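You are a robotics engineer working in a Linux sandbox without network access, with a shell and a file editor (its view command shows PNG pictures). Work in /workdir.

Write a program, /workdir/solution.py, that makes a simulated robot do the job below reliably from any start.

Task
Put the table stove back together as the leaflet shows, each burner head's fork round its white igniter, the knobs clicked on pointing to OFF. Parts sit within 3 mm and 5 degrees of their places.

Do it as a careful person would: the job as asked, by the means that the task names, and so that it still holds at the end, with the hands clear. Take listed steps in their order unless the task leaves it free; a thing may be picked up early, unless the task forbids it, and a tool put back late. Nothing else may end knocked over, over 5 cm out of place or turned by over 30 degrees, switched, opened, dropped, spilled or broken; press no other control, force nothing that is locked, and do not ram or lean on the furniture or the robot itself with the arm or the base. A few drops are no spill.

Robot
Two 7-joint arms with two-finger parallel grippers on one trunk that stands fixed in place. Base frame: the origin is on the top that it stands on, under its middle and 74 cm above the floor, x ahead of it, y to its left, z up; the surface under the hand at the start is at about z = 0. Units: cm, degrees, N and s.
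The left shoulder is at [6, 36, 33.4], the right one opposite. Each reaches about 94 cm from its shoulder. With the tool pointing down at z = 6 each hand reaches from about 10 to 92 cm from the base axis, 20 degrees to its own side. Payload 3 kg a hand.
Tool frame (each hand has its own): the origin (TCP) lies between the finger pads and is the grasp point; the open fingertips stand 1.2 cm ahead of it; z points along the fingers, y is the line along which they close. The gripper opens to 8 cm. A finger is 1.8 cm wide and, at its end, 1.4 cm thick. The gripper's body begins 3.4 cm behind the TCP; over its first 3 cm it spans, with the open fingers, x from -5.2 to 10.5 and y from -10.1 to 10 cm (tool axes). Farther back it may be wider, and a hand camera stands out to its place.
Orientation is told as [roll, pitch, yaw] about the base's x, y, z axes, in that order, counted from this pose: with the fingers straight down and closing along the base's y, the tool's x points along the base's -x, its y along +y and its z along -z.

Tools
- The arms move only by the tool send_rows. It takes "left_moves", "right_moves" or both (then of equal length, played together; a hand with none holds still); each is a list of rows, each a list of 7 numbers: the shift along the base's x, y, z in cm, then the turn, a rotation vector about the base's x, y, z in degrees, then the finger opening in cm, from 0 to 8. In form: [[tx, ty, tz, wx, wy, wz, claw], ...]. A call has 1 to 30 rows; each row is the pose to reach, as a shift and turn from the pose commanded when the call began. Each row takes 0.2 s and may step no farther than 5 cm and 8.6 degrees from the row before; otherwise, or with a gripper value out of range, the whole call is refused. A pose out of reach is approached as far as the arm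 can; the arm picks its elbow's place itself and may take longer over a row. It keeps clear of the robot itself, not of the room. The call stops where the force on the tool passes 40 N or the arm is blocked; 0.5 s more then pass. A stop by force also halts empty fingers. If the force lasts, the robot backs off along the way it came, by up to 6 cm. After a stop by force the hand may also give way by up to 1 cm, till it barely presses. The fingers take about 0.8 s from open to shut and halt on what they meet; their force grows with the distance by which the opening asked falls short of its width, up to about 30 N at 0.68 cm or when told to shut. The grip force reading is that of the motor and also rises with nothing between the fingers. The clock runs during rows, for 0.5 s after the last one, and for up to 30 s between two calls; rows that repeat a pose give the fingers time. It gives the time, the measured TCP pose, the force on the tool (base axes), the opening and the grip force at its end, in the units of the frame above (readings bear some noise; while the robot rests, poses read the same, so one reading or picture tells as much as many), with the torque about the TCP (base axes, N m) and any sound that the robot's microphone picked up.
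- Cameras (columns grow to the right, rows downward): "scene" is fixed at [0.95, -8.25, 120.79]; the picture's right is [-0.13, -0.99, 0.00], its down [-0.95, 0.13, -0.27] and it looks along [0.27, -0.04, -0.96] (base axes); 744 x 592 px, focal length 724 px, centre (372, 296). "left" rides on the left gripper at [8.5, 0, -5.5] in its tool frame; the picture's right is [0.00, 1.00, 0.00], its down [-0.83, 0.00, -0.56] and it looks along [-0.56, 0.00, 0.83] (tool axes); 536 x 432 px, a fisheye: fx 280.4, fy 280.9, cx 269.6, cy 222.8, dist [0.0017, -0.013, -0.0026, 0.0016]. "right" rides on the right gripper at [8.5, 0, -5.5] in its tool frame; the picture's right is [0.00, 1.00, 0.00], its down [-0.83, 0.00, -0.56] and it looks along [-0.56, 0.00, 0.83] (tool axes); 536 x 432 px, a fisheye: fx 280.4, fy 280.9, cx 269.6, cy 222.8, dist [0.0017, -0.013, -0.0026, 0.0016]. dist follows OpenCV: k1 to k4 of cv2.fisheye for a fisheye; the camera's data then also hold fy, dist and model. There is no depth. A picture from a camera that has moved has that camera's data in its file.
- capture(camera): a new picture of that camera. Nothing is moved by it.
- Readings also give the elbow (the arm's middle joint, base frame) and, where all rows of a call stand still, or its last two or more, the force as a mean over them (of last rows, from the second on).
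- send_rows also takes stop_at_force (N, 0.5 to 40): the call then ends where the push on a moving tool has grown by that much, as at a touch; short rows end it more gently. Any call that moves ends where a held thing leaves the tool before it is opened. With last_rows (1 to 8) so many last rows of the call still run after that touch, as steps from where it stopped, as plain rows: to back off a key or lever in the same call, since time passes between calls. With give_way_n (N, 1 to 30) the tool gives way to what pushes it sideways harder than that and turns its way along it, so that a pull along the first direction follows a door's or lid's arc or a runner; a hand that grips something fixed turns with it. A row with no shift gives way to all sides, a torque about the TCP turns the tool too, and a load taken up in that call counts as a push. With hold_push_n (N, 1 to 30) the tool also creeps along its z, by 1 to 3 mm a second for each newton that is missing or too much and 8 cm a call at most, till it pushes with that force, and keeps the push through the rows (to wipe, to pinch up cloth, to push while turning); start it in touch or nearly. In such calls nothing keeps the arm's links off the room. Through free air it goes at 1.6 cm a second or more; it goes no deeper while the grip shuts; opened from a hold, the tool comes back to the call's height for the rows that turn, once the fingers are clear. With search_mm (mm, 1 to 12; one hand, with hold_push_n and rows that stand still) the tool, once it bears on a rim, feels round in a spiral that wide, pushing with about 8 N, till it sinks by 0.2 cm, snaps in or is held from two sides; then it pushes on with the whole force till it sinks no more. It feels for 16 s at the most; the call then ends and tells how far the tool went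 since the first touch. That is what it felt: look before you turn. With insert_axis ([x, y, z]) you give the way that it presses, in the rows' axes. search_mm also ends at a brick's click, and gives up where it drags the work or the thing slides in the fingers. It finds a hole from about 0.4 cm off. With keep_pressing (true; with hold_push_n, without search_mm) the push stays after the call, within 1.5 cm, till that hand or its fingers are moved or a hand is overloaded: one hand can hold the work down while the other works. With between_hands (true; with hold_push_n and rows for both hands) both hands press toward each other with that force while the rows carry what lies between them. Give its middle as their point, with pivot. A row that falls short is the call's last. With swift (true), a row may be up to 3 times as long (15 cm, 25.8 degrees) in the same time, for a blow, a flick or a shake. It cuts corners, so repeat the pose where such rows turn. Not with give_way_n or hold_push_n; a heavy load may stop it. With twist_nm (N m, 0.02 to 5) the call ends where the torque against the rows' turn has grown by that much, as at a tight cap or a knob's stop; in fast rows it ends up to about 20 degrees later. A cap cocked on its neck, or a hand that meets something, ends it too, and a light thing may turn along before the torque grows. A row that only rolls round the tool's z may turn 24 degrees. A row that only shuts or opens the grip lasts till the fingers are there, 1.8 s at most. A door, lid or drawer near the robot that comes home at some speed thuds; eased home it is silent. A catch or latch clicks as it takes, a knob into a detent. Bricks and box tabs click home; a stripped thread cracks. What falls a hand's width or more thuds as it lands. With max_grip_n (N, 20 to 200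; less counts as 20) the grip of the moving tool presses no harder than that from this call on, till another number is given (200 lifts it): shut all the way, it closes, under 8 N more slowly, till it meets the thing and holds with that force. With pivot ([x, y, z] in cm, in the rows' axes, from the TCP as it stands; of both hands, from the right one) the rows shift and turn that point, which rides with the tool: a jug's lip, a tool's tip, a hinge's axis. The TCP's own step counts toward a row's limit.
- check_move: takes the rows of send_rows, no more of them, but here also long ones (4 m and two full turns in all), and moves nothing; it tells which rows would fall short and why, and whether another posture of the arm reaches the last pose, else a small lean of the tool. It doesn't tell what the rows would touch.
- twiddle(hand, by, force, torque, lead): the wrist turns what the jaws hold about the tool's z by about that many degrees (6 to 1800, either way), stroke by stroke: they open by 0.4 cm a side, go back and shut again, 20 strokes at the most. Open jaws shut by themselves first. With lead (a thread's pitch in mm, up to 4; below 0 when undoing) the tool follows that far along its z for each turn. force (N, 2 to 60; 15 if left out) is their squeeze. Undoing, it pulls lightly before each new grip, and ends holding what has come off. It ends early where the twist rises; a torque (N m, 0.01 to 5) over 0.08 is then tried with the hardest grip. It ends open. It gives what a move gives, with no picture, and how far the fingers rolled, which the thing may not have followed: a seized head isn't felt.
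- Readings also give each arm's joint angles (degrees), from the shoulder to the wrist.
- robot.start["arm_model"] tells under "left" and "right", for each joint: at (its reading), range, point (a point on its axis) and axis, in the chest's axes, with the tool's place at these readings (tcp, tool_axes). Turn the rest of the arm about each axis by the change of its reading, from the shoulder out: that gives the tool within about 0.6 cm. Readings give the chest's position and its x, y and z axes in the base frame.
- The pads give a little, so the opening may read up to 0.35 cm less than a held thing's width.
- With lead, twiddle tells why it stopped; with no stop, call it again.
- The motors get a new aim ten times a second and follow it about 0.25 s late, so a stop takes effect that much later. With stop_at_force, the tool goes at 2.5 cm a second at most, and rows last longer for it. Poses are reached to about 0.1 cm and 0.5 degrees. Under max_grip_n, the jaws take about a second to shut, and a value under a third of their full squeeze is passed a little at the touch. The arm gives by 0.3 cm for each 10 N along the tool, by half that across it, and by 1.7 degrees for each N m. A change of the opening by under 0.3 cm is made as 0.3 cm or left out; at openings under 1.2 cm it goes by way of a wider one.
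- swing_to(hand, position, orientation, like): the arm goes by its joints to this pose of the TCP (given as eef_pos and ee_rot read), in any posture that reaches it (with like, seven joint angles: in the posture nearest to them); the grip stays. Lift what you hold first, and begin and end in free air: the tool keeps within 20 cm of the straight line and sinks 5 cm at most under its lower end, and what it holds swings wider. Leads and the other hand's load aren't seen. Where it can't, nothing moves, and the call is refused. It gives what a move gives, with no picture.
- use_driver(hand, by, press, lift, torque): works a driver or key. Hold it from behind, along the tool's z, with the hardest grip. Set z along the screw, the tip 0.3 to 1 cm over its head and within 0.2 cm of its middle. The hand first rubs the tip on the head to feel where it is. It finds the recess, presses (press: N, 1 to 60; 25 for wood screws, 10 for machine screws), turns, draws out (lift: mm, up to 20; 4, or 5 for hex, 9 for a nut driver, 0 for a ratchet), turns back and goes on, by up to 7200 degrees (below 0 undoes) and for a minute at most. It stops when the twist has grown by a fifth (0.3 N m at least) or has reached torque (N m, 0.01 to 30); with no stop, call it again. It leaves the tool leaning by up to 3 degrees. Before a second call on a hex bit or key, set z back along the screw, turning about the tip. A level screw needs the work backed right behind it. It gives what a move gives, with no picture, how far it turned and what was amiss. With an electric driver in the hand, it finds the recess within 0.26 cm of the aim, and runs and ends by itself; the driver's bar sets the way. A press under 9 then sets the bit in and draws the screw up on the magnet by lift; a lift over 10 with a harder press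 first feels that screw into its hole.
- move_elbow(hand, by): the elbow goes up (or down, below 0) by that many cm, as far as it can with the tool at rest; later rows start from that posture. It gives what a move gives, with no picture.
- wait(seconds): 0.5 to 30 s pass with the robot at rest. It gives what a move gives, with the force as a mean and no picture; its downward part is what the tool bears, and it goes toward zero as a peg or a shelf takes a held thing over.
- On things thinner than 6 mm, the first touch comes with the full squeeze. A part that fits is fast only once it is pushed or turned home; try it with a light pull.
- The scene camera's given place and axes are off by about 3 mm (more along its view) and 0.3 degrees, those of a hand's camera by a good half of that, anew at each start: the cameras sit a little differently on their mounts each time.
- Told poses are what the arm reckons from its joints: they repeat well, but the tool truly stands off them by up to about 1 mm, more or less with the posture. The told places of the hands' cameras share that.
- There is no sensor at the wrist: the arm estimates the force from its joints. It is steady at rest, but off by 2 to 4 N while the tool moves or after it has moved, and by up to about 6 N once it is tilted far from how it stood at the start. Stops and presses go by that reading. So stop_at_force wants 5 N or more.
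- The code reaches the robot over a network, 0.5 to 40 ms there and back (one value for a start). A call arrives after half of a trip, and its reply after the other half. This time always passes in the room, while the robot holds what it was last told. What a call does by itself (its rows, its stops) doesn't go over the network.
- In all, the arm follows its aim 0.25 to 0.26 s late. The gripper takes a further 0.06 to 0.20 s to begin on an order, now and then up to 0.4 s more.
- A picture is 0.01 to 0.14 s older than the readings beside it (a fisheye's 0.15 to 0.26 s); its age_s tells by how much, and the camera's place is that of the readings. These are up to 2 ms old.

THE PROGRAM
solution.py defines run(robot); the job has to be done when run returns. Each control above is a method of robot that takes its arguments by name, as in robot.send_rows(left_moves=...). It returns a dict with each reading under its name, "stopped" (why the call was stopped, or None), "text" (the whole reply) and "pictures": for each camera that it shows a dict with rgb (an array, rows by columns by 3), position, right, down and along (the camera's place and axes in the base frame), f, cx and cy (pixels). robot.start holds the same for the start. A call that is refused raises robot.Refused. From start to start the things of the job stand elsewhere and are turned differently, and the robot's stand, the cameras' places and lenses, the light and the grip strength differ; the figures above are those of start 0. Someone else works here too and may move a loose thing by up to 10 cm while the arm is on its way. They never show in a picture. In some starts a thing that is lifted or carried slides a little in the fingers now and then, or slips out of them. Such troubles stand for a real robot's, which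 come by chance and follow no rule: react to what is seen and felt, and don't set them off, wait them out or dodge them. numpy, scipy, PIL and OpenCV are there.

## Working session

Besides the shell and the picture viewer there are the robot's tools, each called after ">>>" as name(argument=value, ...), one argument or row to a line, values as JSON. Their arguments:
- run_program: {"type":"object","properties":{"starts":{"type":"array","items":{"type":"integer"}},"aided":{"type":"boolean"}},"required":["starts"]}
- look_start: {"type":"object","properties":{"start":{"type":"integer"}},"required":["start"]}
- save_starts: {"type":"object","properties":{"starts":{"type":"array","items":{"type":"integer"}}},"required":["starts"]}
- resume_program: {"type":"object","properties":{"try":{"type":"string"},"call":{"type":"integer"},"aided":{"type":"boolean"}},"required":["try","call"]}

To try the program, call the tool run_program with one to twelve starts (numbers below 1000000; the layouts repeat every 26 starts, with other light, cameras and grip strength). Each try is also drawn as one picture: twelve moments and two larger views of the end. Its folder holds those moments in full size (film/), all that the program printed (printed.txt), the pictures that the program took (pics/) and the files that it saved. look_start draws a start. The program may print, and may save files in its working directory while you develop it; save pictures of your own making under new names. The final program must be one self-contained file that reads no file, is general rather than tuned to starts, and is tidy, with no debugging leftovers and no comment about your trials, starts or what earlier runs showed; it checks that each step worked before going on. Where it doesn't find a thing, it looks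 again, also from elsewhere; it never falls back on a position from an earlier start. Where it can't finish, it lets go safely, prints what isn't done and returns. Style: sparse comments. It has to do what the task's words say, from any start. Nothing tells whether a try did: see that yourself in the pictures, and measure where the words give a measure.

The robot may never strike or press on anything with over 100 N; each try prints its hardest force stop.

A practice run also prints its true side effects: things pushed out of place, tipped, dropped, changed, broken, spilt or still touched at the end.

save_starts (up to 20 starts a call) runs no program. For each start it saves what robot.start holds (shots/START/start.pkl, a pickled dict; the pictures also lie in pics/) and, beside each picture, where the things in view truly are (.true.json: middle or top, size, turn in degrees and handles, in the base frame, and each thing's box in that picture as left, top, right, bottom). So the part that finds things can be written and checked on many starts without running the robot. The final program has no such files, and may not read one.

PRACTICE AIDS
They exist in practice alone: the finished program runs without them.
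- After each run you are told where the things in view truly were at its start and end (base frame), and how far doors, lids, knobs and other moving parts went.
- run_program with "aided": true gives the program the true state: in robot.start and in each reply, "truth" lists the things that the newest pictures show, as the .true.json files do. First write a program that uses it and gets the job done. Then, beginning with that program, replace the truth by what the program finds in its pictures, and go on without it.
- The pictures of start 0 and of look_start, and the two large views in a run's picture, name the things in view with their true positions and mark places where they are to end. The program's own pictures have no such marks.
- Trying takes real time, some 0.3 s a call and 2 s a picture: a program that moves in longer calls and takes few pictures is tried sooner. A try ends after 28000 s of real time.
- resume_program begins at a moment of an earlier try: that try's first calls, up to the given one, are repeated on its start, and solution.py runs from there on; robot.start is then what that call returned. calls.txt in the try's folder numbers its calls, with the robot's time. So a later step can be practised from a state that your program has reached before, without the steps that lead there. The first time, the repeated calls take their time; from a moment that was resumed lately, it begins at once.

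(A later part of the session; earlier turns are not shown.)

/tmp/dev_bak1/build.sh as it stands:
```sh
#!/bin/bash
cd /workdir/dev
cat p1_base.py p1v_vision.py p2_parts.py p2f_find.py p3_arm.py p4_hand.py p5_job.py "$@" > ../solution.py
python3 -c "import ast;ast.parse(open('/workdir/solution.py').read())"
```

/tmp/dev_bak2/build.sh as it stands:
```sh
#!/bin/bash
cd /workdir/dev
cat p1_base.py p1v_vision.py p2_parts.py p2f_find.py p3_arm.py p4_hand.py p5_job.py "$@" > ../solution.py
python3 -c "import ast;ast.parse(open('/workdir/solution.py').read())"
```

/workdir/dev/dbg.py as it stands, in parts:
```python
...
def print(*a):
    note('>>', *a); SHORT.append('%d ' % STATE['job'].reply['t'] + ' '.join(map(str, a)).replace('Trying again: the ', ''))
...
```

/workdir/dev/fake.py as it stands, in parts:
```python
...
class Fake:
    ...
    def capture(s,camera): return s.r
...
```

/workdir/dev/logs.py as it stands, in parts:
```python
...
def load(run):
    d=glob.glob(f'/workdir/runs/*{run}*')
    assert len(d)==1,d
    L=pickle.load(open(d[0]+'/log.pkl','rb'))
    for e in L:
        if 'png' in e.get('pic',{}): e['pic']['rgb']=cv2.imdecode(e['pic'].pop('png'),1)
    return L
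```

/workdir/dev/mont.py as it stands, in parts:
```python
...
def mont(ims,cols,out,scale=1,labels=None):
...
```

```bash
cd /workdir; sed -n 900,1150p solution.py; cat dev/build.sh; ls dev
```

```text
        self.ends = np.cumsum([len(link) for link in arm.links] + [len(fingers)])

    def clearances(self, q):
        """Room to spare: of the hand from its own shoulder, of the arm and of the load from the rest of the robot,
        and from the walls, the stove and the parts."""
        balls = self.arm.balls(q, self.extra)
        moving, hand = balls[..., self.ends[0]:, :], balls[..., self.ends[3] + 2:, :]
        body, load = balls[..., self.ends[3] + 2:self.ends[6], :], self.ends[7] - self.ends[3] - 2
        own = np.minimum(ball_gaps(hand, balls[..., :self.ends[1], :]).min(-1), ball_gaps(hand, self.arm.foot).min(-1))
        robot = ball_gaps(moving, self.others).min(-1)
        carried = np.minimum(own, robot[..., -own.shape[-1]:])[..., load:].min(-1, initial=99)
        own, robot = own[..., :load].min(-1), robot[..., :self.ends[7] - self.ends[0]].min(-1)
        x, y, z, r = np.moveaxis(moving, -1, 0)
        back = np.inf if self.leaflet is None else self.leaflet[0, 3] + 19.5
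        walls = (np.minimum(np.minimum(y - self.walls[0], self.walls[1] - y), back - x) - r).min(-1)
        x, y, z, r = np.moveaxis(hand, -1, 0)
        posts = outside(np.hypot(x[..., None] - self.posts[:, 0], y[..., None] - self.posts[:, 1]) - self.posts[:, 2],
                        z[..., None] - self.posts[:, 3])
        mast_plate = outside(x - 7.3, abs(y) - 2.6, abs(z - 9.7) - 0.95)
        things = np.minimum((np.minimum(posts.min(-1), mast_plate) - r).min(-1), (body[..., 2] - body[..., 3]).min(-1))
        if self.stove is None:
            stove = (z - r - 18).min(-1)
        else:
            x, y, z = np.moveaxis(apply(inverse(self.stove), hand[..., :3]), -1, 0)
            box = outside(abs(x) - STOVE_X, abs(y) - STOVE_Y, z - TOP)
            x, y, z = np.moveaxis(apply(inverse(self.leaflet), hand[..., :3]), -1, 0)
            leaflet = outside((0.51 * z - x - 0.8) / 1.12, abs(y) - 21.8, z - 27)
            stove = (np.minimum(box, leaflet) - r).min(-1)
        return np.stack([own, robot, carried, walls, stove, things], -1) - self.LEAST

    def cost(self, q):
        room = self.clearances(q)
        tight = np.maximum(0, 1 - room / (2.5, 2.5, 1.2, 2.5, 1.2, 1.2)) ** 2 @ (14, 14, 2, 2, 2, 2)
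        return np.where(room.min(-1) > 0, self.arm.awkwardness(q) + tight, np.inf)

    def reach(self, poses, near=None):
        """The best run of like postures through neighbouring poses, and its cost."""
        runs, total = None, 0.0
        for pose in poses[::-1]:
            q = self.arm.postures(pose)
            if not len(q):
                return None, np.inf
            if runs is None:
                awkward = self.arm.awkwardness(q)
                q = q[awkward < awkward.min() + 8]
                runs = q[::len(q) // 60 + 1, None]
            else:
                jump = norm((runs[:, :1] - q) * JOINT_WEIGHT)
                runs = np.concatenate([q[jump.argmin(1), None], runs], 1)
                total = total + np.where(jump.min(1) < 30, (jump.min(1) / 30) ** 2, np.inf)
            total = total + self.cost(runs[:, 0]) / len(poses)
            runs, total = runs[np.isfinite(total)], total[np.isfinite(total)]
            if not len(runs):
                return None, np.inf
        if near is not None:
            total = total + norm((runs[:, 0] - near) * JOINT_WEIGHT) / 60
        return runs[total.argmin()], total.min()

    def passable(self, a, b, least, lean, floor):
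        q = np.linspace(a, b, int(np.abs(b - a).max() / 1.5) + 2)
        places, turns = self.arm.chain(q)
        height = places[6][:, 2]
        return ((self.clearances(q) > least).all() and -turns[6][:, 2, 2].max() > np.cos(np.radians(lean))
                and height.min() > max(floor, height[[0, -1]].min() - 3) and height.max() < height[[0, -1]].max() + 4)

    def relax(self, path, cruise):
        """Pull a path taut, clear of everything, with the tool upright and near the cruising height."""
        def faults(q):
            places, turns = self.arm.chain(q)
            high = places[6][..., 2:] - cruise[:, None]
            return np.concatenate([np.maximum(0, 2.5 - self.clearances(q)) * 12, turns[6][..., :2, 2] * 45,
                                   np.minimum(0.8 * high, 4 * high)], -1)

        def energy(p):
            return (faults(p[1:-1]) ** 2).sum() + ((np.diff(p, axis=0) * JOINT_WEIGHT) ** 2).sum()

        n = len(path) - 2
        spring = np.kron(2 * np.eye(n) - np.eye(n, k=1) - np.eye(n, k=-1), np.diag(JOINT_WEIGHT ** 2))
        damping, best = 0.3, energy(path)
        for _ in range(30):
            f = faults(path[1:-1] + np.vstack([np.zeros(7), 0.2 * np.eye(7)])[:, None])
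            slope = np.moveaxis(f[1:] - f[0], 0, 1) / 0.2
            pull = (slope @ f[0][..., None])[..., 0] - np.diff(path, 2, axis=0) * JOINT_WEIGHT ** 2
            stiff = spring.copy()
            for i in range(n):
                stiff[7 * i:7 * i + 7, 7 * i:7 * i + 7] += slope[i] @ slope[i].T
            trial = path.copy()
            trial[1:-1] -= np.linalg.solve(stiff + damping * np.eye(7 * n), pull.ravel()).reshape(n, 7)
            trial[1:-1] = np.clip(trial[1:-1], self.arm.low, self.arm.high)
            now = energy(trial)
            if 0 <= best - now < 0.002 * best:
                break
            path, best, damping = (trial, now, damping / 2) if now < best else (path, best, damping * 5 + 0.1)
        return path

    def route(self, a, b, lean):
        """Postures to swing through from a to b, or None."""
        ends = self.clearances(np.array([a, b])).min(0)
        tools = [self.arm.tool(a), self.arm.tool(b)]
        lean += max(tilt_of(t @ DOWN) for t in tools)
        roomy, least = np.minimum(ends - 0.3, self.ROOMY), np.minimum(ends - 0.3, 0)
        floor = min(t[2, 3] for t in tools)
        floor -= 3 if floor > 12 else 0.5
        if self.passable(a, b, roomy, lean, floor):
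            return [b]
        chance = np.random.default_rng(0)
        n = int(np.clip(np.abs((b - a) * JOINT_WEIGHT).max() / 5, 8, 22))
        for attempt in range(10):
            via = (a + b) / 2 + chance.normal(size=7) * min(attempt, 4) * (8, 8, 8, 8, 15, 10, 20)
            via = np.clip(via, self.arm.low, self.arm.high)
            path = np.vstack([np.linspace(a, via, n // 2 + 1), np.linspace(via, b, n // 2 + 1)[1:]])
            cruise = np.linspace(tools[0][2, 3], tools[1][2, 3], len(path))[1:-1] + min(attempt, 4) * 1.5
            path = self.relax(path, cruise)
            allowed = lean + 3 * attempt
            if all(self.passable(p, q, least, allowed, floor) for p, q in zip(path, path[1:])):
                stops, i, room = [], 0, self.clearances(path)
                while i < len(path) - 1:
                    i = next((j for j in range(len(path) - 1, i + 1, -1) if self.passable(
                        path[i], path[j], (room[i:j + 1].min(0) - 0.3).clip(least, self.ROOMY), allowed, floor)), i + 1)
                    stops.append(path[i])
                return stops
        return None


class Hand:
    """One arm with its gripper and camera. hold is the pose of the load in the tool's frame."""

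    def __init__(self, job, name):
        self.job, self.robot, self.name = job, job.robot, name
        self.arm = Arm(job.robot.start, name)
        self.claw, self.load, self.grip, self.hold = min(8.0, self.gap), None, None, None
        self.mount = inverse(self.pose) @ camera_pose(job.robot.start["pictures"][name])

    def reading(self, what):
        return np.array(self.job.reply[self.name + "_" + what], float)

    @property
    def pose(self):
        turn = Rotation.from_euler("xyz", self.reading("ee_rot"), degrees=True)
        return frame(self.reading("eef_pos"), turn.as_matrix()) @ DOWN

    @property
    def q(self):
        return self.reading("joint angles") * self.arm.sign

    @property
    def gap(self):
        return float(self.reading("finger_gap"))

    @property
    def parked(self):
        return np.abs(self.q - PARKED).max() < 6

    def call(self, control, **arguments):
        try:
            self.job.reply = getattr(self.robot, control)(**arguments)
        except self.robot.Refused as reason:
            raise Refusal(f"the {self.name} arm refused a move: {reason}")
        stopped = self.job.reply["stopped"]
        if self.load and ("left the tool" in (stopped or "") or self.gap < self.grip.width / 2 - 0.2):
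            part, self.load = self.load, None
            part.lose(self.pose @ self.hold)
            raise Trouble(f"the {part.name} slipped out of the fingers")
        return stopped

    def swing(self, q, halvings=4):
        """Go to a posture by the joints. A swing that is refused is halved, a short one is made by rows."""
        tool = self.arm.tool(q)
        turn = Rotation.from_matrix((tool @ DOWN)[:3, :3]).as_euler("xyz", degrees=True)
        try:
            stopped = self.call("swing_to", hand=self.name, position=tool[:3, 3].tolist(), orientation=turn.tolist(),
                                like=(q * self.arm.sign).tolist())
        except Refusal:
            if np.abs(q - self.q).max() > 25 and halvings:
                for stop in ((self.q + q) / 2, q):
                    self.swing(stop, halvings - 1)
                return
            stopped = self.move(tool, 2)
        if stopped or norm((self.pose - tool)[:3, 3]) > 1.5:
            raise Trouble(f"the {self.name} arm was stopped on its way")

    def move(self, target, step=1.0, **options):
        """Go straight to a pose; tells why the move was stopped, if it was."""
        now = self.pose
        change = np.concatenate([target[:3, 3] - now[:3, 3], turn_vector(target @ inverse(now))])
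        n = int(min(30, max(norm(change[:3]) / step, norm(change[3:]) / 4) + 1))
        return self.send([change * (i + 1) / n for i in range(n)], **options)

    def send(self, steps, **options):
        rows = [[*map(float, step), self.claw] for step in steps]
        return self.call("send_rows", **{self.name + "_moves": rows}, **options)

    def fingers(self, opening):
        self.claw = float(opening)
        self.send(np.zeros((3, 6)))

    def look(self):
        self.call("wait", seconds=0.5)
        return View(self.robot.capture(camera=self.name)["pictures"][self.name], self)


# ---------------------------------------------------------------- the job

CRUISE, BASE_RADIUS, ROOM_WIDTH = 13.5, 11.2, 143
HOVERS = [(0, CRUISE), (7, CRUISE), (3, 8), (0, 0)]
LEANS = [(0,), (12, -12), (22, -24), (-36, 6, -6), (-46, 33, -3, 3)]
LOOKOUTS = [(56, -6), (56, -38), (30, -38), (28, -4), (30, 36), (56, 36)]
ELSEWHERE = [(0, 0), (-7, 7), (6, -3)]
RESTS_ON = {"crown": "head", "cap": "crown", "ring": "support"}
SEARCH_FORCE = {"head": 8, "knob": 14}


class Job:
    def __init__(self, robot):
        self.robot, self.reply = robot, robot.start
        self.hands = [Hand(self, "right"), Hand(self, "left")]
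        self.parts = stove_parts()
        self.stove, self.leaflet, self.walls, self.astray = None, None, (-52, 66), False

    # ---- moving about

    def other(self, hand):
        return self.hands[hand is self.hands[0]]

    def space(self, hand, skip=(), opening=None):
        """The room as it is now or, given an opening, as it will be for that hand with the other one parked."""
        other, fingers = self.other(hand), finger_balls(opening or hand.gap)
        load = hand.load.balls(hand.hold) if hand.load and not opening else np.zeros((0, 4))
        posts = [p.post() for p in self.parts if p.pose is not None and p is not hand.load and p not in skip]
        if self.stove is not None:
            posts += [(*apply(self.stove, pin.middle)[:2], pin.outer, pin.top) for pin in JETS + IGNITERS
                      if not any(norm(p.seat[:2, 3] - pin.middle[:2]) < 4 for p in skip)]
        others = np.vstack([other.arm.balls(PARKED if opening else other.q, finger_balls(8)), other.arm.foot])
        return Space(hand.arm, others, self.walls, self.stove, self.leaflet, posts, fingers, load)

    def travel(self, hand, q, skip=()):
        if np.abs(q - hand.q).max() < 0.3:
            return
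        space = self.space(hand, skip)
        stops = space.route(hand.q, q, 12 if hand.load else 30)
        if stops is None and not hand.load:
            there, back = space.route(hand.q, PARKED, 30), space.route(PARKED, q, 30)
            stops = there and back and there + back
        if stops is None:
            raise Trouble(f"there is no free way for the {hand.name} arm")
        for stop in stops:
            hand.swing(stop)

    def park(self, hand):
        if not hand.parked:
            self.travel(hand, PARKED)
#!/bin/bash
cd /workdir/dev
cat p1_base.py p1v_vision.py p2_parts.py p2f_find.py p2g_fallen.py p3_arm.py p4_hand.py p5_job.py "$@" > ../solution.py
python3 -c "import ast;ast.parse(open('/workdir/solution.py').read())"
aid.py
build.sh
bundle.pkl
bundle.py
bundle_old.pkl
cam.py
dbg.py
ed.py
exp.py
exp2.py
fake.py
fin.py
inj1.py
inj2.py
inj3.py
inj4.py
kin0.py
layouts.py
lib0.py
logs.py
meas.py
model.py
mont.py
p1_base.py
p1v_vision.py
p2_parts.py
p2_shapes.py
p2f_find.py
p2g_fallen.py
p3_arm.py
p4_hand.py
p5_job.py
stats.py
surv.py
tfake.py
vis.py
```

```bash
cd /workdir; sed -n 1,150p runs/035_start1044/calls.txt | cut -c1-170; ls runs/035_start1044/pics | head -80
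```

```text
1 1.7 s swing_to
2 4.0 s swing_to
3 5.1 s send_rows
4 7.5 s swing_to
5 8.5 s wait
6 8.5 s capture
7 10.1 s swing_to
8 11.1 s wait
9 11.1 s capture
10 13.3 s swing_to
11 14.3 s wait
12 14.3 s capture
13 16.4 s swing_to
14 17.4 s wait
15 17.4 s capture
16 19.4 s swing_to
17 20.6 s send_rows
18 22.1 s swing_to
19 23.1 s wait
20 23.1 s capture
21 25.2 s swing_to
22 26.2 s wait
23 26.2 s capture
24 34.3 s swing_to
25 35.4 s wait
26 35.4 s capture
27 38.3 s swing_to
28 39.3 s wait
29 39.3 s capture
30 43.6 s swing_to
31 44.6 s wait
32 44.6 s capture
33 50.4 s swing_to
34 52.4 s swing_to
35 53.4 s wait
36 53.4 s capture
37 56.3 s swing_to
38 57.3 s wait
39 57.3 s capture
40 61.2 s swing_to
41 62.4 s swing_to
42 63.4 s wait
43 63.4 s capture
44 92.5 s send_rows
45 95.9 s swing_to
46 96.9 s wait
47 96.9 s capture
48 98.2 s swing_to
49 99.2 s wait
50 99.2 s capture
51 100.1 s send_rows
52 101.8 s send_rows
53 103.3 s send_rows
54 105.4 s send_rows
55 106.4 s swing_to
56 107.4 s wait
57 107.4 s capture
58 111.5 s swing_to
59 112.5 s wait
60 112.5 s capture
61 115.0 s send_rows
62 116.0 s wait
63 116.0 s capture
64 117.4 s send_rows
65 121.3 s send_rows
66 122.6 s send_rows
67 124.3 s send_rows
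68 125.3 s wait
69 125.3 s capture
70 135.2 s swing_to
71 136.8 s send_rows
72 139.8 s swing_to
73 140.8 s wait
74 140.8 s capture
75 142.1 s swing_to
76 143.1 s wait
77 143.1 s capture
78 143.9 s send_rows
79 145.8 s send_rows
80 147.1 s send_rows
81 149.0 s send_rows
82 150.2 s swing_to
83 151.1 s send_rows
84 153.8 s send_rows
85 157.4 s swing_to
86 158.4 s wait
87 158.4 s capture
88 164.8 s swing_to
89 165.8 s wait
90 165.9 s capture
91 170.9 s swing_to
92 171.9 s wait
93 171.9 s capture
94 191.2 s swing_to
95 192.2 s wait
96 192.2 s capture
97 199.0 s swing_to
98 200.0 s wait
99 200.0 s capture
100 203.5 s swing_to
101 204.6 s wait
102 204.6 s capture
103 236.1 s send_rows
104 237.4 s swing_to
105 238.4 s wait
106 238.4 s capture
107 239.7 s swing_to
108 240.7 s wait
109 240.7 s capture
110 241.6 s send_rows
111 243.3 s send_rows
112 244.8 s send_rows
113 246.7 s send_rows
114 247.7 s swing_to
115 248.7 s wait
116 248.7 s capture
117 252.8 s swing_to
118 253.8 s wait
119 253.8 s capture
120 256.1 s send_rows
121 257.1 s wait
122 257.1 s capture
123 258.6 s send_rows
124 262.6 s send_rows
125 264.1 s send_rows
126 265.8 s send_rows
127 266.8 s wait
128 266.8 s capture
129 270.0 s send_rows
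130 274.1 s swing_to
131 275.1 s wait
132 275.1 s capture
133 278.3 s swing_to
134 280.0 s swing_to
135 280.9 s swing_to
136 282.3 s swing_to
137 283.3 s wait
138 283.3 s capture
139 284.1 s send_rows
140 286.2 s send_rows
141 287.7 s send_rows
142 289.6 s send_rows
143 291.0 s swing_to
144 292.0 s wait
145 292.0 s capture
146 296.2 s swing_to
147 298.5 s swing_to
148 299.6 s wait
149 299.6 s capture
150 301.2 s send_rows
000_left.json
000_left.png
000_right.json
000_right.png
000_scene.json
000_scene.png
007_right.json
007_right.png
011_right.json
011_right.png
014_right.json
014_right.png
018_right.json
018_right.png
024_left.json
024_left.png
027_left.json
027_left.png
031_left.json
031_left.png
034_left.json
034_left.png
038_left.json
038_left.png
043_right.json
043_right.png
047_right.json
047_right.png
052_right.json
052_right.png
057_right.json
057_right.png
061_right.json
061_right.png
069_right.json
069_right.png
073_right.json
073_right.png
076_right.json
076_right.png
084_right.json
084_right.png
090_left.json
090_left.png
094_left.json
094_left.png
105_left.json
105_left.png
109_left.json
109_left.png
112_left.json
112_left.png
116_left.json
116_left.png
119_left.json
119_left.png
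123_left.json
123_left.png
128_left.json
128_left.png
131_left.json
131_left.png
139_left.json
139_left.png
142_left.json
142_left.png
145_left.json
145_left.png
152_left.json
152_left.png
156_left.json
156_left.png
163_left.json
163_left.png
170_left.json
170_left.png
175_left.json
175_left.png
178_left.json
178_left.png
```

```bash
cd /workdir; sed -n 150,290p runs/035_start1044/calls.txt | awk '{printf "%s %s %s | ", $1,$2,$4} NR%8==0{print ""}'; echo; ls runs/035_start1044/pics | grep png | tr '\n' ' '; echo; cat dev/dbg.py; cat dev/mont.py; cat runs/035_start1044/pics/131_left.json
```

```text
150 301.2 send_rows | 151 302.2 wait | 152 302.2 capture | 153 303.6 send_rows | 154 307.4 send_rows | 155 308.7 send_rows | 156 310.4 send_rows | 157 311.4 wait | 
158 311.4 capture | 159 318.1 swing_to | 160 319.6 send_rows | 161 323.3 swing_to | 162 326.5 swing_to | 163 327.5 wait | 164 327.5 capture | 165 331.5 send_rows | 
166 332.5 swing_to | 167 333.5 wait | 168 333.5 capture | 169 335.2 swing_to | 170 336.2 wait | 171 336.2 capture | 172 337.0 send_rows | 173 339.1 send_rows | 
174 340.6 send_rows | 175 342.5 send_rows | 176 343.1 swing_to | 177 345.8 send_rows | 178 348.1 send_rows | 179 352.6 swing_to | 180 354.5 swing_to | 181 355.4 swing_to | 
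182 356.4 wait | 183 356.5 capture | 184 360.1 swing_to | 185 361.1 wait | 186 361.1 capture | 187 367.3 swing_to | 188 368.3 wait | 189 368.3 capture | 
190 388.1 swing_to | 191 390.1 swing_to | 192 391.1 wait | 193 391.1 capture | 194 393.4 swing_to | 195 395.3 swing_to | 196 396.5 swing_to | 197 397.5 wait | 
198 397.5 capture | 199 399.4 swing_to | 200 401.6 swing_to | 201 403.2 swing_to | 202 404.2 wait | 203 404.2 capture | 204 436.6 swing_to | 205 439.0 swing_to | 
206 440.2 swing_to | 207 441.5 send_rows | 208 445.1 swing_to | 209 446.4 swing_to | 210 447.4 wait | 211 447.4 capture | 212 448.6 swing_to | 213 449.6 wait | 
214 449.6 capture | 215 452.6 send_rows | 216 455.2 swing_to | 217 458.2 swing_to | 218 460.8 swing_to | 219 462.1 swing_to | 220 463.1 wait | 221 463.1 capture | 
222 466.7 swing_to | 223 467.7 wait | 224 467.7 capture | 225 473.9 swing_to | 226 474.9 wait | 227 474.9 capture | 228 489.6 swing_to | 229 492.0 swing_to | 
230 493.8 swing_to | 231 494.8 wait | 232 494.8 capture | 233 496.9 swing_to | 234 499.9 swing_to | 235 500.9 wait | 236 500.9 capture | 237 502.9 swing_to | 
238 503.9 wait | 239 503.9 capture | 240 535.2 send_rows | 241 537.3 swing_to | 242 538.3 wait | 243 538.3 capture | 244 539.9 swing_to | 245 540.9 wait | 
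246 540.9 capture | 247 541.7 send_rows | 248 543.8 send_rows | 249 545.3 send_rows | 250 547.2 send_rows | 251 548.2 swing_to | 252 549.2 wait | 253 549.2 capture | 
254 551.2 swing_to | 255 552.7 swing_to | 256 555.3 swing_to | 257 556.3 wait | 258 556.3 capture | 259 557.8 send_rows | 260 558.8 wait | 261 558.8 capture | 
262 560.0 send_rows | 263 561.9 send_rows | 264 565.1 send_rows | 265 566.4 send_rows | 266 568.1 send_rows | 267 569.1 wait | 268 569.1 capture | 269 579.7 swing_to | 
270 582.0 send_rows | 271 584.8 swing_to | 272 585.8 wait | 273 585.8 capture | 274 587.1 swing_to | 275 588.2 wait | 276 588.2 capture | 277 588.9 send_rows | 
278 590.6 send_rows | 279 592.5 send_rows | 280 594.4 send_rows | 281 595.5 swing_to | 282 596.5 wait | 283 596.5 capture | 284 598.9 swing_to | 285 599.9 wait | 
286 599.9 capture | 287 601.4 send_rows | 288 602.4 wait | 289 602.4 capture | 290 603.6 send_rows | 
000_left.png 000_right.png 000_scene.png 007_right.png 011_right.png 014_right.png 018_right.png 024_left.png 027_left.png 031_left.png 034_left.png 038_left.png 043_right.png 047_right.png 052_right.png 057_right.png 061_right.png 069_right.png 073_right.png 076_right.png 084_right.png 090_left.png 094_left.png 105_left.png 109_left.png 112_left.png 116_left.png 119_left.png 123_left.png 128_left.png 131_left.png 139_left.png 142_left.png 145_left.png 152_left.png 156_left.png 163_left.png 170_left.png 175_left.png 178_left.png 184_left.png 191_right.png 195_right.png 199_right.png 212_right.png 215_right.png 218_right.png 223_right.png 228_right.png 233_right.png 242_left.png 245_left.png 253_right.png 256_right.png 259_right.png 265_right.png 269_right.png 272_right.png 277_right.png 280_right.png 287_right.png 294_right.png 297_right.png 305_right.png 310_left.png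 313_left.png 321_left.png 324_left.png 327_left.png 333_left.png 338_right.png 341_right.png 349_right.png 352_right.png 355_right.png 361_right.png 366_left.png 369_left.png 377_left.png 380_left.png 383_left.png 389_left.png 394_right.png 397_right.png 405_right.png 408_right.png 411_right.png 417_right.png 421_right.png 424_right.png 432_right.png 438_left.png 442_left.png 445_left.png 448_left.png 452_left.png 455_left.png 460_left.png 463_left.png 470_left.png 473_left.png 476_left.png 482_left.png 486_left.png 489_left.png 497_left.png 500_left.png 503_left.png 509_left.png 514_right.png 517_right.png 524_right.png 528_right.png 531_right.png 537_right.png 542_left.png 545_left.png 552_left.png 555_left.png 558_left.png 567_left.png 572_left.png 576_left.png 579_left.png 586_left.png 590_left.png 593_left.png 600_left.png 


# ======== development trace (not part of the final program)
import pickle, time, traceback, builtins
LOG, TRACE, SHORT, STATE = [], open('trace.txt', 'w'), [], dict(truth=[], job=None, tag='', part=None)
np.set_printoptions(precision=2, suppress=True, linewidth=200)
def note(*a):
    builtins.print('%6.1f' % STATE['job'].reply['t'], *a, file=TRACE, flush=True)
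def print(*a):
    note('>>', *a); SHORT.append('%d ' % STATE['job'].reply['t'] + ' '.join(map(str, a)).replace('Trying again: the ', ''))
def truth_pose(t):
    p = flat(t['centre'][0], t['centre'][1], t['foot_top_z'][0], t['yaw'] + 90)
    return p @ flat(-0.75 * ('table stove' in t['name']), 0)
def versus(part, pose):
    if pose is None: return 'none'
    c = apply(pose, (0.65 * (part.kind == 'head'), 0, part.height / 2))
    T = [t for t in STATE['truth'] if t['name'] == part.name]
    if not T: return 'at %s tilt %.0f' % (c, tilt_of(pose))
    t = min(T, key=lambda t: norm(c - t['centre']))
    return 'err %s yaw %.1f tilt %.1f/%s true %s' % (c - t['centre'], wrap(yaw_of(pose) - t['yaw'] - 90, part.period) if part.period else 0, tilt_of(pose), t['tilt'], t['centre'])
def look(self):
    self.call('wait', seconds=0.5)
    r = self.robot.capture(camera=self.name); pic = dict(r['pictures'][self.name]); v = View(pic, self)
    STATE['truth'] = r.get('truth', []); job = self.job
    pic['png'] = cv2.imencode('.png', pic.pop('rgb'))[1]; v.index = len(LOG)
    LOG.append(dict(tag=[f.name for f in traceback.extract_stack()[-3:-1]], part=STATE['part'], cam=self.name, pic=pic, truth=STATE['truth'], tool=self.pose, gap=self.gap,
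                    t=job.reply['t'], hold=self.hold if self.load else None, mount=self.mount, stove=job.stove, leaflet=job.leaflet, walls=job.walls,
                    parts=[(p.pose, p.fitted) for p in job.parts], q=self.q))
    return v
Hand.look = look
def spy(owner, name, after):
    f = getattr(owner, name) if owner else globals()[name]
    def g(*a, **k):
        t = time.process_time(); r = f(*a, **k); after(r, time.process_time() - t, *a, **k); return r
    setattr(owner, name, g) if owner else globals().__setitem__(name, g)
_call = Hand.call
def call(self, control, **a):
    try:
        return _call(self, control, **a)
    except Refusal as e:
        note('   REFUSED', control, str(e)[:200], self.q.round(), np.round(a.get('like', [0]) * self.arm.sign)); SHORT.append('refused'); raise
    finally:
        r = self.job.reply; s = r['stopped']
        extra = [l for l in r['text'].split('\n') if not l.startswith(('t:', 'left_', 'right_', 'chest', 'head pan', 'truth', 'stopped', 'stops so far')) and 'joints allow' not in l]
        if s or extra: note('    ', control, self.name, self.pose[:3, 3], 'F', r[self.name + '_ft_force'], 'gap', self.gap, '|', s and s.split('): ')[-1][:70], '|', str(extra)[:300])
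Hand.call = call
def caller(): return traceback.extract_stack()[-4].name
spy(None, 'settle', lambda r, dt, v, part, *a, **k: note('  #%d' % v[0].index, caller().replace('look_at_seat', 'verify'), part.name, '%.2f' % r[1], versus(part, r[0]), 'gap', v[0].hand.gap, 'n', len(v), 'col %.2f' % colour_suits(v[0], part, r[0])))
spy(None, 'match', lambda r, dt, v, part, *a, **k: caller() == 'locate' and note('  #%d' % v.index, 'match', part.name, '%.2f' % r[1], versus(part, r[0])))
def after_refine(r, dt, views, shape, pose, *a, **k):
    if caller() in ('locate', 'sight', 'sight_stove'): d = inverse(pose) @ r[0]; note('  #%d' % views[0].index, caller(), '%.2f' % r[1], 'moved', d[:2, 3], '%.2f' % yaw_of(d))
spy(None, 'refine', after_refine)
spy(None, 'find_stove', lambda r, dt, *a: note('stove', r[0][:2, 3], '%.1f score %.2f cpu %.1f' % (yaw_of(r[0]), r[1], dt)))
spy(None, 'align_camera', lambda r, dt, h, *a: note('align', h.name, r[0][:2, 3], '%.2f score %.2f' % (yaw_of(r[0]), r[1]), h.mount[:3, 3]))
spy(None, 'find_wall', lambda r, dt, *a: note('wall', r, 'leaflet', STATE['job'].leaflet[:2, 3]))
spy(None, 'find_parts', lambda r, dt, *a: note('parts cpu %.0f' % dt, [(p.name[0] + p.kind, v[0][:2, 3].round().tolist(), round(float(v[1]), 2)) for p, v in r.items()]))
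spy(None, 'unravel', lambda r, dt, V, part, rim, *a: note('  #%d' % V[0].index, 'unravel', part.name, rim[:3, 3], len(V), '%.2f' % r[1], versus(part, r[0]), 'cpu %.0f' % dt))
spy(None, 'rim_poses', lambda r, dt, V, part, near, *a: note('  #%d' % V[0].index, 'rims', near, [p[:3, 3] for p in r]))
def after_plan(r, dt, job, part, failed):
    STATE['part'] = part.name; note('PLAN none', part.name) if r is None else note('PLAN', part.name, part.pose[:3, 3], r[0].name, r[1].angle, np.array(r[1].site), r[2], 'cpu %.1f' % dt)
spy(Job, 'plan', after_plan)
spy(Job, 'lower', lambda r, dt, job, hand, down: note('  home', r, (hand.pose - down)[:3, 3]))
spy(Job, 'verify', lambda r, dt, job, hand, part: note('FITTED', part.name, (inverse(job.stove @ part.seat) @ part.pose)[:2, 3], '%.1f' % job.twist(part, part.pose)))
def run(robot):
    job = STATE['job'] = Job(robot)
    try:
        job.assemble()
    except Exception:
        note(traceback.format_exc()); SHORT.append('CRASH ' + traceback.format_exc()[-400:])
    finally:
        pickle.dump(LOG, open('log.pkl', 'wb'))
        builtins.print(' | '.join(s for i, s in enumerate(SHORT) if not i or s.split(' ', 1)[-1] != SHORT[i - 1].split(' ', 1)[-1]).replace('Trying again: ', '')[:900])
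import sys,pickle,cv2,numpy as np
def mont(ims,cols,out,scale=1,labels=None):
    ims=[cv2.resize(i,None,fx=scale,fy=scale,interpolation=cv2.INTER_CUBIC) if scale!=1 else i.copy() for i in ims]
    h=max(i.shape[0] for i in ims); w=max(i.shape[1] for i in ims)
    rows=(len(ims)+cols-1)//cols
    W=np.zeros((h*rows,w*cols,3),np.uint8)
    for k,i in enumerate(ims):
        if i.ndim==2: i=np.dstack([i]*3)
        i=np.ascontiguousarray(i)
        if labels: cv2.putText(i,str(labels[k]),(3,12),0,0.42,(0,255,0),1,cv2.LINE_AA)
        W[k//cols*h:k//cols*h+i.shape[0],k%cols*w:k%cols*w+i.shape[1]]=i
    cv2.imwrite(out,W[...,::-1])
{"position": [40.31, -28.21, 8.77], "right": [0.6035, -0.7973, 0.0006], "down": [-0.6585, -0.4981, 0.5641], "along": [-0.4495, -0.3409, -0.8256], "f": 280.4, "cx": 269.6, "cy": 222.8, "fy": 280.9, "dist": [0.0017, -0.013, -0.0026, 0.0016], "model": "fisheye", "age_s": 0.182}
```

```bash
cd /workdir; cat dev/aid.py; echo ------; cat dev/stats.py; echo -----; cat dev/logs.py; echo ----; cat dev/ed.py; echo; cat dev/inj4.py
```

```text
import pickle, time
class View:
    def __init__(self, r, hand): self.pic = r['pictures'][hand.name]; self.truth = r['truth']
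LOG = []
def truth_pose(t):
    p = flat(t['centre'][0], t['centre'][1], t['foot_top_z'][0], t['yaw'] + 90)
    if 'head' in t['name']: p = p @ flat(-0.65, 0)
    if 'table stove' in t['name']: p = p @ flat(-0.75, 0)
    return p
SURVEY = [(56, 36, 0), (56, -6, 0), (56, -38, 0), (30, -38, 0), (28, -4, 0), (30, 36, 0)]
class Aided(Job):
    def snap(self, hand, tag, part=None):
        v = hand.look(); pic = dict(v.pic); pic['png'] = cv2.imencode('.png', pic.pop('rgb'))[1]
        self.tr = v.truth
        LOG.append(dict(tag=tag, part=part and part.name, cam=hand.name, pic=pic, truth=self.tr, tool=hand.pose, gap=hand.gap, t=self.reply['t'],
                        hold=hand.hold if hand.load else None, fitted=[p.name for p in self.parts if p.fitted], seat=part and part.seat))
    def tpose(self, part, near):
        c = [truth_pose(t) for t in self.tr if t['name'] == part.name]
        if not c: raise Trouble('no truth for ' + part.name)
        return min(c, key=lambda p: apart(p, near))
    def survey(self):
        for h in self.hands: self.park(h)
        seen = {}
        for x, y, yaw in SURVEY:
            hand = self.hands[y > 0]
            self.employ(hand); self.go(hand, hand_pose(x, y, 34, yaw, -20)); self.snap(hand, 'survey')
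            for t in self.tr: seen[(t['name'], round(t['centre'][0]), round(t['centre'][1]))] = t
        ts = list(seen.values())
        self.stove = truth_pose(next(t for t in ts if t['name'] == 'table stove'))
        lf = next(t for t in ts if t['name'] == 'leaflet'); self.leaflet = truth_pose(lf) @ flat(-9.65, 0); self.sides[0] = lf['centre'][1] - 57
        for p in self.parts:
            t = next((t for t in ts if t['name'] == p.name), None)
            if t is None: print('unseen', p.name); continue
            ts.remove(t); p.pose = truth_pose(t)
        self.sides[0] = min(self.sides[0], min(p.pose[1, 3] for p in self.parts if p.pose is not None) - 6.2)
        for hand in self.hands[::-1]:
            self.employ(hand)
            for x, y, z, yaw in ((-3, 0, 24, 0), (2, 4, 17, -90 * hand.arm.side), (2, -4, 17, 90 * hand.arm.side)):
                y *= hand.arm.side
                self.go(hand, self.stove @ hand_pose(x, y, z, yaw, 0)); self.snap(hand, 'stove')
    def keep(self, part, new, old):
        if part.period == 0: return flat(*new[:3, 3], yaw_of(old))
        return flat(*new[:3, 3], yaw_of(old) + wrap(yaw_of(new) - yaw_of(old), part.period))
    def locate(self, hand, part):
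        self.snap(hand, 'locate', part); part.pose = self.keep(part, self.tpose(part, part.pose), part.pose)
    def sight(self, hand, part, seat):
        self.snap(hand, 'sight', part)
        new = truth_pose(next(t for t in self.tr if t['name'] == 'table stove'))
        seat = new @ inverse(self.stove) @ seat; self.stove = new
        return seat
    def inspect(self, hand, part):
        if LOG[-1]['tag'] != 'sight' or LOG[-1].get('used'): self.snap(hand, 'inspect', part)
        LOG[-1]['used'] = True
        old = hand.pose @ hand.hold
        new = self.keep(part, self.tpose(part, old), old)
        t = min((t for t in self.tr if t['name'] == part.name), key=lambda t: norm(np.array(t['centre']) - old[:3, 3]))
        print('  in hand', np.round((new - old)[:3, 3], 2), round(wrap(yaw_of(new) - yaw_of(old)), 1), 'tilt', t['tilt'], 'gap', hand.gap)
        if norm((new - old)[:3, 3]) > 3: raise Trouble('lost')
        hand.hold = inverse(hand.pose) @ new
    def verify(self, hand, part):
        self.snap(hand, 'verify', part)
        seat = self.stove @ part.seat
        new = self.keep(part, self.tpose(part, seat), seat)
        t = min((t for t in self.tr if t['name'] == part.name), key=lambda t: norm(np.array(t['centre']) - seat[:3, 3]))
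        print('VERIFY', part.name, np.round((inverse(seat) @ new)[:3, 3], 2), round(wrap(yaw_of(new) - yaw_of(seat)), 1), 'tilt', t['tilt'], t['foot_top_z'])
        part.pose = new
    def plan(self, part, barred):
        t = time.process_time(); p = Job.plan(self, part, barred)
        print('PLAN', part.name, np.round(part.pose[:2, 3]), p[0].name, p[1].angle, p[1].site, p[2], 'cpu %.1f' % (time.process_time() - t), 't', self.reply['t']); return p
    def recover(self):
        for h in self.hands:
            if h.load:
                part = h.load
                self.snap(h, 'lost', part); h.fingers(8); h.load = None
                h.move(raised(h.pose, 3)); self.snap(h, 'lost', part)
                print('  lost', [t for t in self.tr if t['name'] == part.name])
                part.pose = self.tpose(part, h.pose)
_call = Hand.call
def call(self, control, **a):
    s = _call(self, control, **a); r = self.job.reply
    extra = [l for l in r['text'].split('\n') if not l.startswith(('t:', 'left_', 'right_', 'chest', 'head pan', 'truth')) and 'joints allow' not in l]
    extra = [l for l in extra if not l.startswith('stopped')]
    if s or extra:
        print('   ', control, 't', r['t'], 'z %.2f' % self.pose[2, 3], 'F', r[self.name + '_ft_force'], 'gap', self.gap, '|', s and s.split('): ')[-1][:60], '|', str(extra)[:260])
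    return s
Hand.call = call
def run(robot):
    try:
        Aided(robot).assemble()
    finally:
        pickle.dump(LOG, open('log.pkl', 'wb'))
        print(' ' * 1500)
------
import re,sys,glob,collections,numpy as np
np.set_printoptions(precision=2,suppress=True,linewidth=200)
D=collections.defaultdict(list); big=[]
for f in sum([sorted(glob.glob(f'/workdir/runs/{p}*/trace.txt')) for p in sys.argv[1:]],[]):
    for l in open(f):
        m=re.search(r'#(\d+) (inspect|verify|match|locate) (.*?) (\d\.\d\d) err \[(.*?)\] yaw (\S+) tilt (\S+)/(\S+)',l)
        if m:
            e=np.array(m[5].split(),float); row=[float(m[4]),np.hypot(*e[:2]),abs(e[2]),abs(float(m[6])),abs(float(m[7])-float(m[8]))]
            D[m[2],m[3]].append(row)
            if row[1]>.17 or row[2]>.2 or row[3]>3 or row[4]>3.5: big.append(f.split('/')[3]+' '+l.strip()[:120])
for k in sorted(D):
    a=np.array(D[k]); print(k,len(a),'score min/med %.2f %.2f'%(a[:,0].min(),np.median(a[:,0])),'med',np.median(a[:,1:],0),'p90',np.percentile(a[:,1:],90,axis=0))
print('\n'.join(big[:int(60)]))
-----
import pickle,cv2,numpy as np,glob
def load(run):
    d=glob.glob(f'/workdir/runs/*{run}*')
    assert len(d)==1,d
    L=pickle.load(open(d[0]+'/log.pkl','rb'))
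    for e in L:
        if 'png' in e.get('pic',{}): e['pic']['rgb']=cv2.imdecode(e['pic'].pop('png'),1)
    return L
----
def sub(f,*pairs):
    f='/workdir/dev/'+f; s=open(f).read()
    for a,b in zip(pairs[::2],pairs[1::2]):
        assert s.count(a)==1,(f,a,s.count(a)); s=s.replace(a,b)
    open(f,'w').write(s)
def between(f,a,b,new):
    f='/workdir/dev/'+f; s=open(f).read(); i=s.index(a); j=s.index(b,i) if b else len(s)
    open(f,'w').write(s[:i]+new+s[j:])


# ======== fault injection: drop small parts on or beside a loose pan support
RNG, DROPS, _place = [], set(), Job.place
def place(job, hand, part):
    if not RNG: RNG.append(np.random.default_rng(int(abs(job.robot.start['pictures']['scene']['position'][0]) * 1e4)))
    rng = RNG[0]
    if part in DROPS or part.kind not in ('head', 'crown', 'cap') or rng.random() > 0.6:
        DROPS.add(part); return _place(job, hand, part)
    DROPS.add(part)
    for _ in range(60):
        o = rng.choice([p for p in job.parts if p.pose is not None and p.kind == 'support'])
        at = o.pose[:2, 3] + unit(rng.normal(size=2)) * rng.uniform(0.3, 1.2) * o.radius
        run, cost = job.space(hand).reach([flat(*at, 10, rng.uniform(0, 360)) @ inverse(hand.hold)], hand.q)
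        if cost < 6: job.travel(hand, run[0]); break
    hand.load = None; hand.fingers(min(8, hand.grip.width + 1.5)); part.lose(hand.pose @ hand.hold)
    raise Trouble(f'DROP {part.name}')
Job.place = place
_fit = Job.fit
def fit(job, part):
    if part.kind == 'ring': raise Trouble('END OF TEST')
    return _fit(job, part)
Job.fit = fit
```

```bash
cd /workdir; cat > /tmp/m1.py <<'E'
import sys,json,cv2,numpy as np
sys.path.insert(0,'/workdir/dev'); sys.path.insert(0,'/tmp')
from mont import mont
import solution_v2 as S
d='/workdir/runs/035_start1044/pics/'
P=np.array([44.9,-10.6,6.5])
ims=[];lab=[]
for n in '139_left 142_left 145_left 152_left 170_left 175_left 178_left 184_left 287_right 294_right 297_right 305_right'.split():
    j=json.load(open(d+n+'.json')); im=cv2.imread(d+n+'.png')[...,::-1]
    ims.append(im);lab.append(n)
mont(ims,4,'/tmp/m1.png',0.75,lab)
E
python3 /tmp/m1.py; for f in runs/0{2[5-9],3[0-4]}*/trace.txt; do grep -H "verify small drip pan\|verify large drip pan\|FITTED .* drip pan" $f; done | sed 's/runs.//; s/.trace.txt//' | grep FITTED | awk '{print $4, $NF}' | python3 -c "
import sys,collections,numpy as np
D=collections.defaultdict(list)
for l in sys.stdin:
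    a,b=l.split(); D[a].append(float(b))
for k,v in D.items(): print(k,len(v),np.sort(v))
"
```

```text
large 33 [-0.9 -0.8 -0.6 -0.6 -0.5 -0.5 -0.4 -0.4 -0.2 -0.2 -0.1 -0.1  0.  -0.
  0.1  0.1  0.1  0.1  0.2  0.2  0.2  0.3  0.3  0.3  0.3  0.5  0.6  0.7
  0.8  1.1  2.   2.1  2.5]
small 33 [-1.7 -1.2 -1.2 -1.1 -0.8 -0.7 -0.5 -0.5 -0.5 -0.4 -0.2  0.   0.  -0.
  0.1  0.1  0.1  0.1  0.2  0.2  0.3  0.5  0.5  0.5  0.6  0.6  0.8  0.8
  1.   1.4  1.4  1.5  2.7]
```

View /tmp/m1.png

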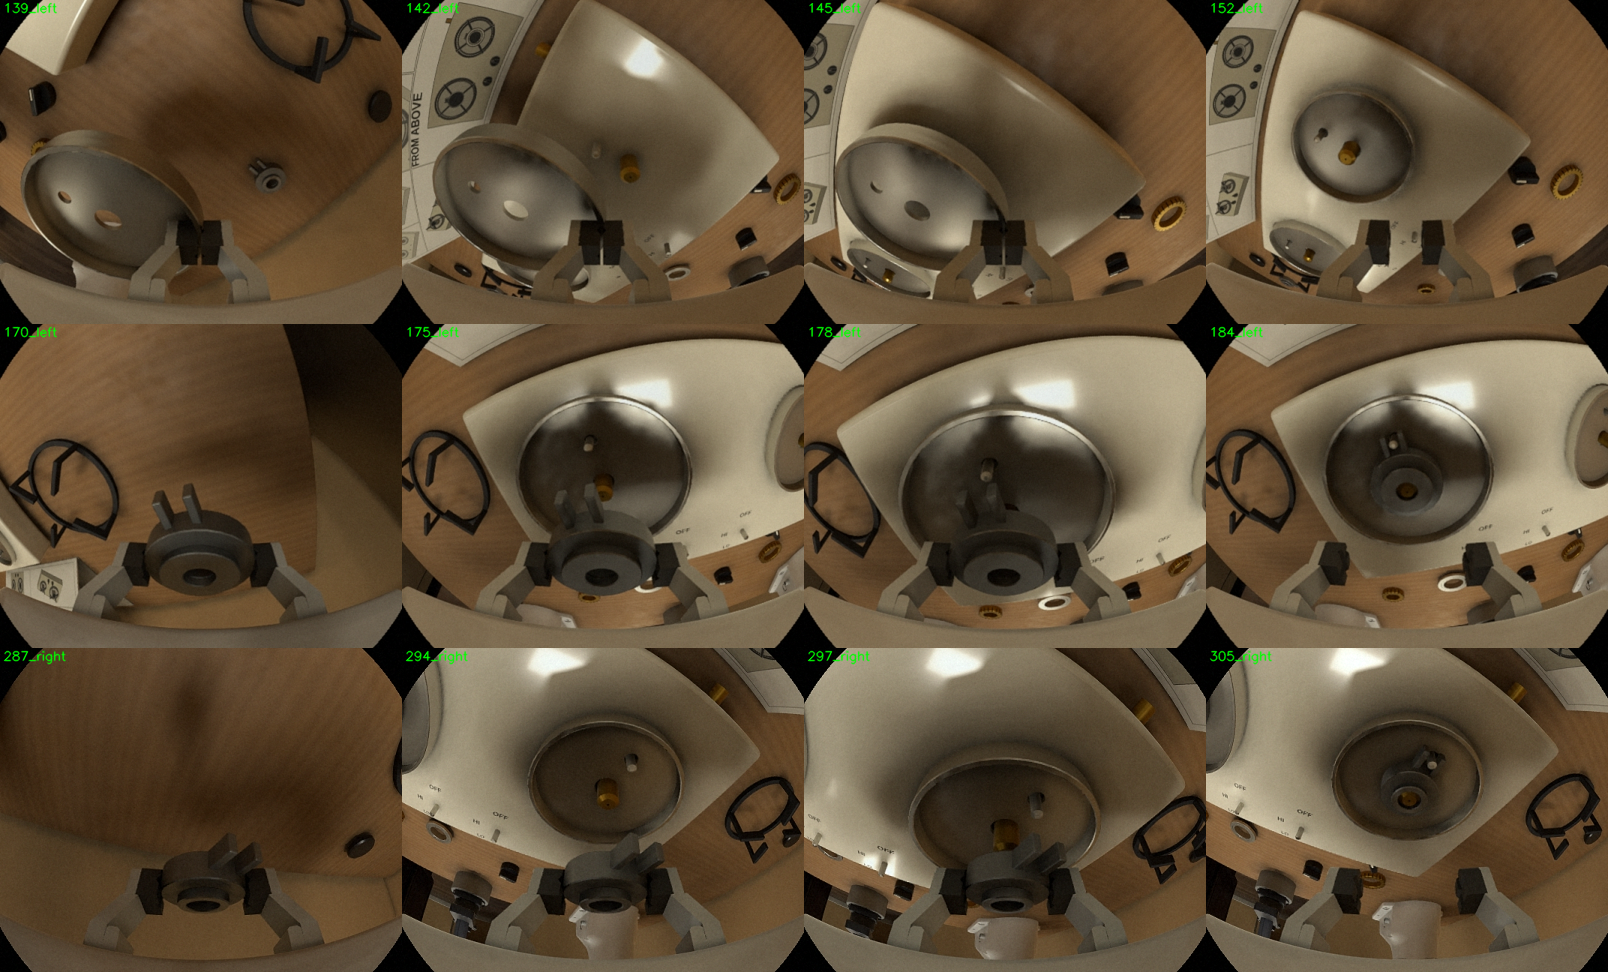

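```bash
cd /workdir; cat > solution.py <<'E'
def run(robot):
    r = robot.start
    print(r['t'], r['left_eef_pos'], r['left_ee_rot'], r['left_finger_gap'])
    for cam in ('left', 'right'):
        r = robot.capture(camera=cam)
        for t in r.get('truth', []):
            if t['name'] in ('small drip pan', 'table stove'):
                print(cam, {k: t[k] for k in ('name', 'centre', 'yaw', 'tilt')})
E
```

```text
(no output)
```

>>> resume_program(
  try="035_start1044",
  call=122,
  aided=true,
)

```text
start 1044: the program ran to its end; ended at 257 s after 2 calls; force stops 0; side effects: th drip small is still touched; picture: runs/036_start1044/film.png
truly, at the start (base frame, cm): table stove middle [43.3, -0.3, 4.0], turned -88.0 degrees; large drip pan middle [21.2, 32.9, 0.7], turned -170.0 degrees; large burner head middle [47.2, 49.8, 0.9], turned 83.0 degrees; large flame crown middle [17.8, -18.6, 0.6], turned 62.0 degrees; large burner cap middle [58.6, 44.9, 0.7], turned -115.0 degrees; large pan support middle [46.2, 31.3, 2.6], turned 175.0 degrees; small drip pan middle [34.1, -31.7, 0.7], turned 6.0 degrees; small burner head middle [33.4, -43.9, 0.9], turned -4.0 degrees; small flame crown middle [17.1, 18.8, 0.6], turned 174.0 degrees; small burner cap middle [50.8, -49.0, 0.7], turned -62.0 degrees; small pan support middle [49.6, -33.9, 2.6], turned -12.0 degrees; coffee pot ring middle [19.1, 7.2, 0.6], turned -29.0 degrees; gas knob middle [15.6, -7.4, 1.4], turned -17.0 degrees; gas knob middle [26.1, -15.5, 1.4], turned -59.0 degrees; leaflet middle [67.6, 0.1, 13.3], turned -90.0 degrees
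truly, at the end (base frame, cm): table stove middle [43.3, -0.3, 4.0], turned -88.0 degrees; large drip pan middle [44.3, 9.3, 6.7], turned -89.0 degrees; large burner head middle [47.2, 49.8, 0.9], turned 83.0 degrees; large flame crown middle [17.8, -18.6, 0.6], turned 62.0 degrees; large burner cap middle [58.6, 44.9, 0.7], turned -115.0 degrees; large pan support middle [46.2, 31.3, 2.6], turned 175.0 degrees; small drip pan middle [44.8, -10.5, 9.5], turned -89.0 degrees; small burner head middle [33.4, -43.9, 0.9], turned -4.0 degrees; small flame crown middle [17.1, 18.8, 0.6], turned 174.0 degrees; small burner cap middle [50.8, -49.0, 0.7], turned -62.0 degrees; small pan support middle [49.6, -33.9, 2.6], turned -12.0 degrees; coffee pot ring middle [19.1, 7.2, 0.6], turned -29.0 degrees; gas knob middle [15.6, -7.4, 1.4], turned -17.0 degrees; gas knob middle [26.1, -15.5, 1.4], turned -59.0 degrees; leaflet middle [67.6, 0.1, 13.3], turned -90.0 degrees
257.1 [40.53, -13.37, 10.82] [-3.6, 0.8, 125.1] 0.11
left {'name': 'table stove', 'centre': [43.3, -0.3, 4.0], 'yaw': -88.0, 'tilt': 0}
left {'name': 'small drip pan', 'centre': [44.8, -10.5, 9.5], 'yaw': -89.0, 'tilt': 1}
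right {'name': 'table stove', 'centre': [43.3, -0.3, 4.0], 'yaw': -88.0, 'tilt': 0}
right {'name': 'small drip pan', 'centre': [44.8, -10.5, 9.5], 'yaw': -89.0, 'tilt': 1}
```

>>> resume_program(
  try="035_start1044",
  call=124,
  aided=true,
)

```text
start 1044: the program ran to its end; ended at 263 s after 2 calls; force stops 0; side effects: th drip small is still touched; picture: runs/037_start1044/film.png
truly, at the start (base frame, cm): table stove middle [43.3, -0.3, 4.0], turned -88.0 degrees; large drip pan middle [21.2, 32.9, 0.7], turned -170.0 degrees; large burner head middle [47.2, 49.8, 0.9], turned 83.0 degrees; large flame crown middle [17.8, -18.6, 0.6], turned 62.0 degrees; large burner cap middle [58.6, 44.9, 0.7], turned -115.0 degrees; large pan support middle [46.2, 31.3, 2.6], turned 175.0 degrees; small drip pan middle [34.1, -31.7, 0.7], turned 6.0 degrees; small burner head middle [33.4, -43.9, 0.9], turned -4.0 degrees; small flame crown middle [17.1, 18.8, 0.6], turned 174.0 degrees; small burner cap middle [50.8, -49.0, 0.7], turned -62.0 degrees; small pan support middle [49.6, -33.9, 2.6], turned -12.0 degrees; coffee pot ring middle [19.1, 7.2, 0.6], turned -29.0 degrees; gas knob middle [15.6, -7.4, 1.4], turned -17.0 degrees; gas knob middle [26.1, -15.5, 1.4], turned -59.0 degrees; leaflet middle [67.6, 0.1, 13.3], turned -90.0 degrees
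truly, at the end (base frame, cm): table stove middle [43.3, -0.3, 4.0], turned -88.0 degrees; large drip pan middle [44.3, 9.3, 6.7], turned -89.0 degrees; large burner head middle [47.2, 49.8, 0.9], turned 83.0 degrees; large flame crown middle [17.8, -18.6, 0.6], turned 62.0 degrees; large burner cap middle [58.6, 44.9, 0.7], turned -115.0 degrees; large pan support middle [46.2, 31.3, 2.6], turned 175.0 degrees; small drip pan middle [44.8, -10.5, 6.8], turned -93.0 degrees; small burner head middle [33.4, -43.9, 0.9], turned -4.0 degrees; small flame crown middle [17.1, 18.8, 0.6], turned 174.0 degrees; small burner cap middle [50.8, -49.0, 0.7], turned -62.0 degrees; small pan support middle [49.6, -33.9, 2.6], turned -12.0 degrees; coffee pot ring middle [19.1, 7.2, 0.6], turned -29.0 degrees; gas knob middle [15.6, -7.4, 1.4], turned -17.0 degrees; gas knob middle [26.1, -15.5, 1.4], turned -59.0 degrees; leaflet middle [67.6, 0.1, 13.3], turned -90.0 degrees
262.6 [40.32, -12.99, 8.06] [-3.5, 0.4, 121.0] 0.11
left {'name': 'table stove', 'centre': [43.3, -0.3, 4.0], 'yaw': -88.0, 'tilt': 0}
left {'name': 'small drip pan', 'centre': [44.8, -10.5, 6.8], 'yaw': -93.0, 'tilt': 1}
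right {'name': 'table stove', 'centre': [43.3, -0.3, 4.0], 'yaw': -88.0, 'tilt': 0}
right {'name': 'small drip pan', 'centre': [44.8, -10.5, 6.8], 'yaw': -93.0, 'tilt': 1}
```

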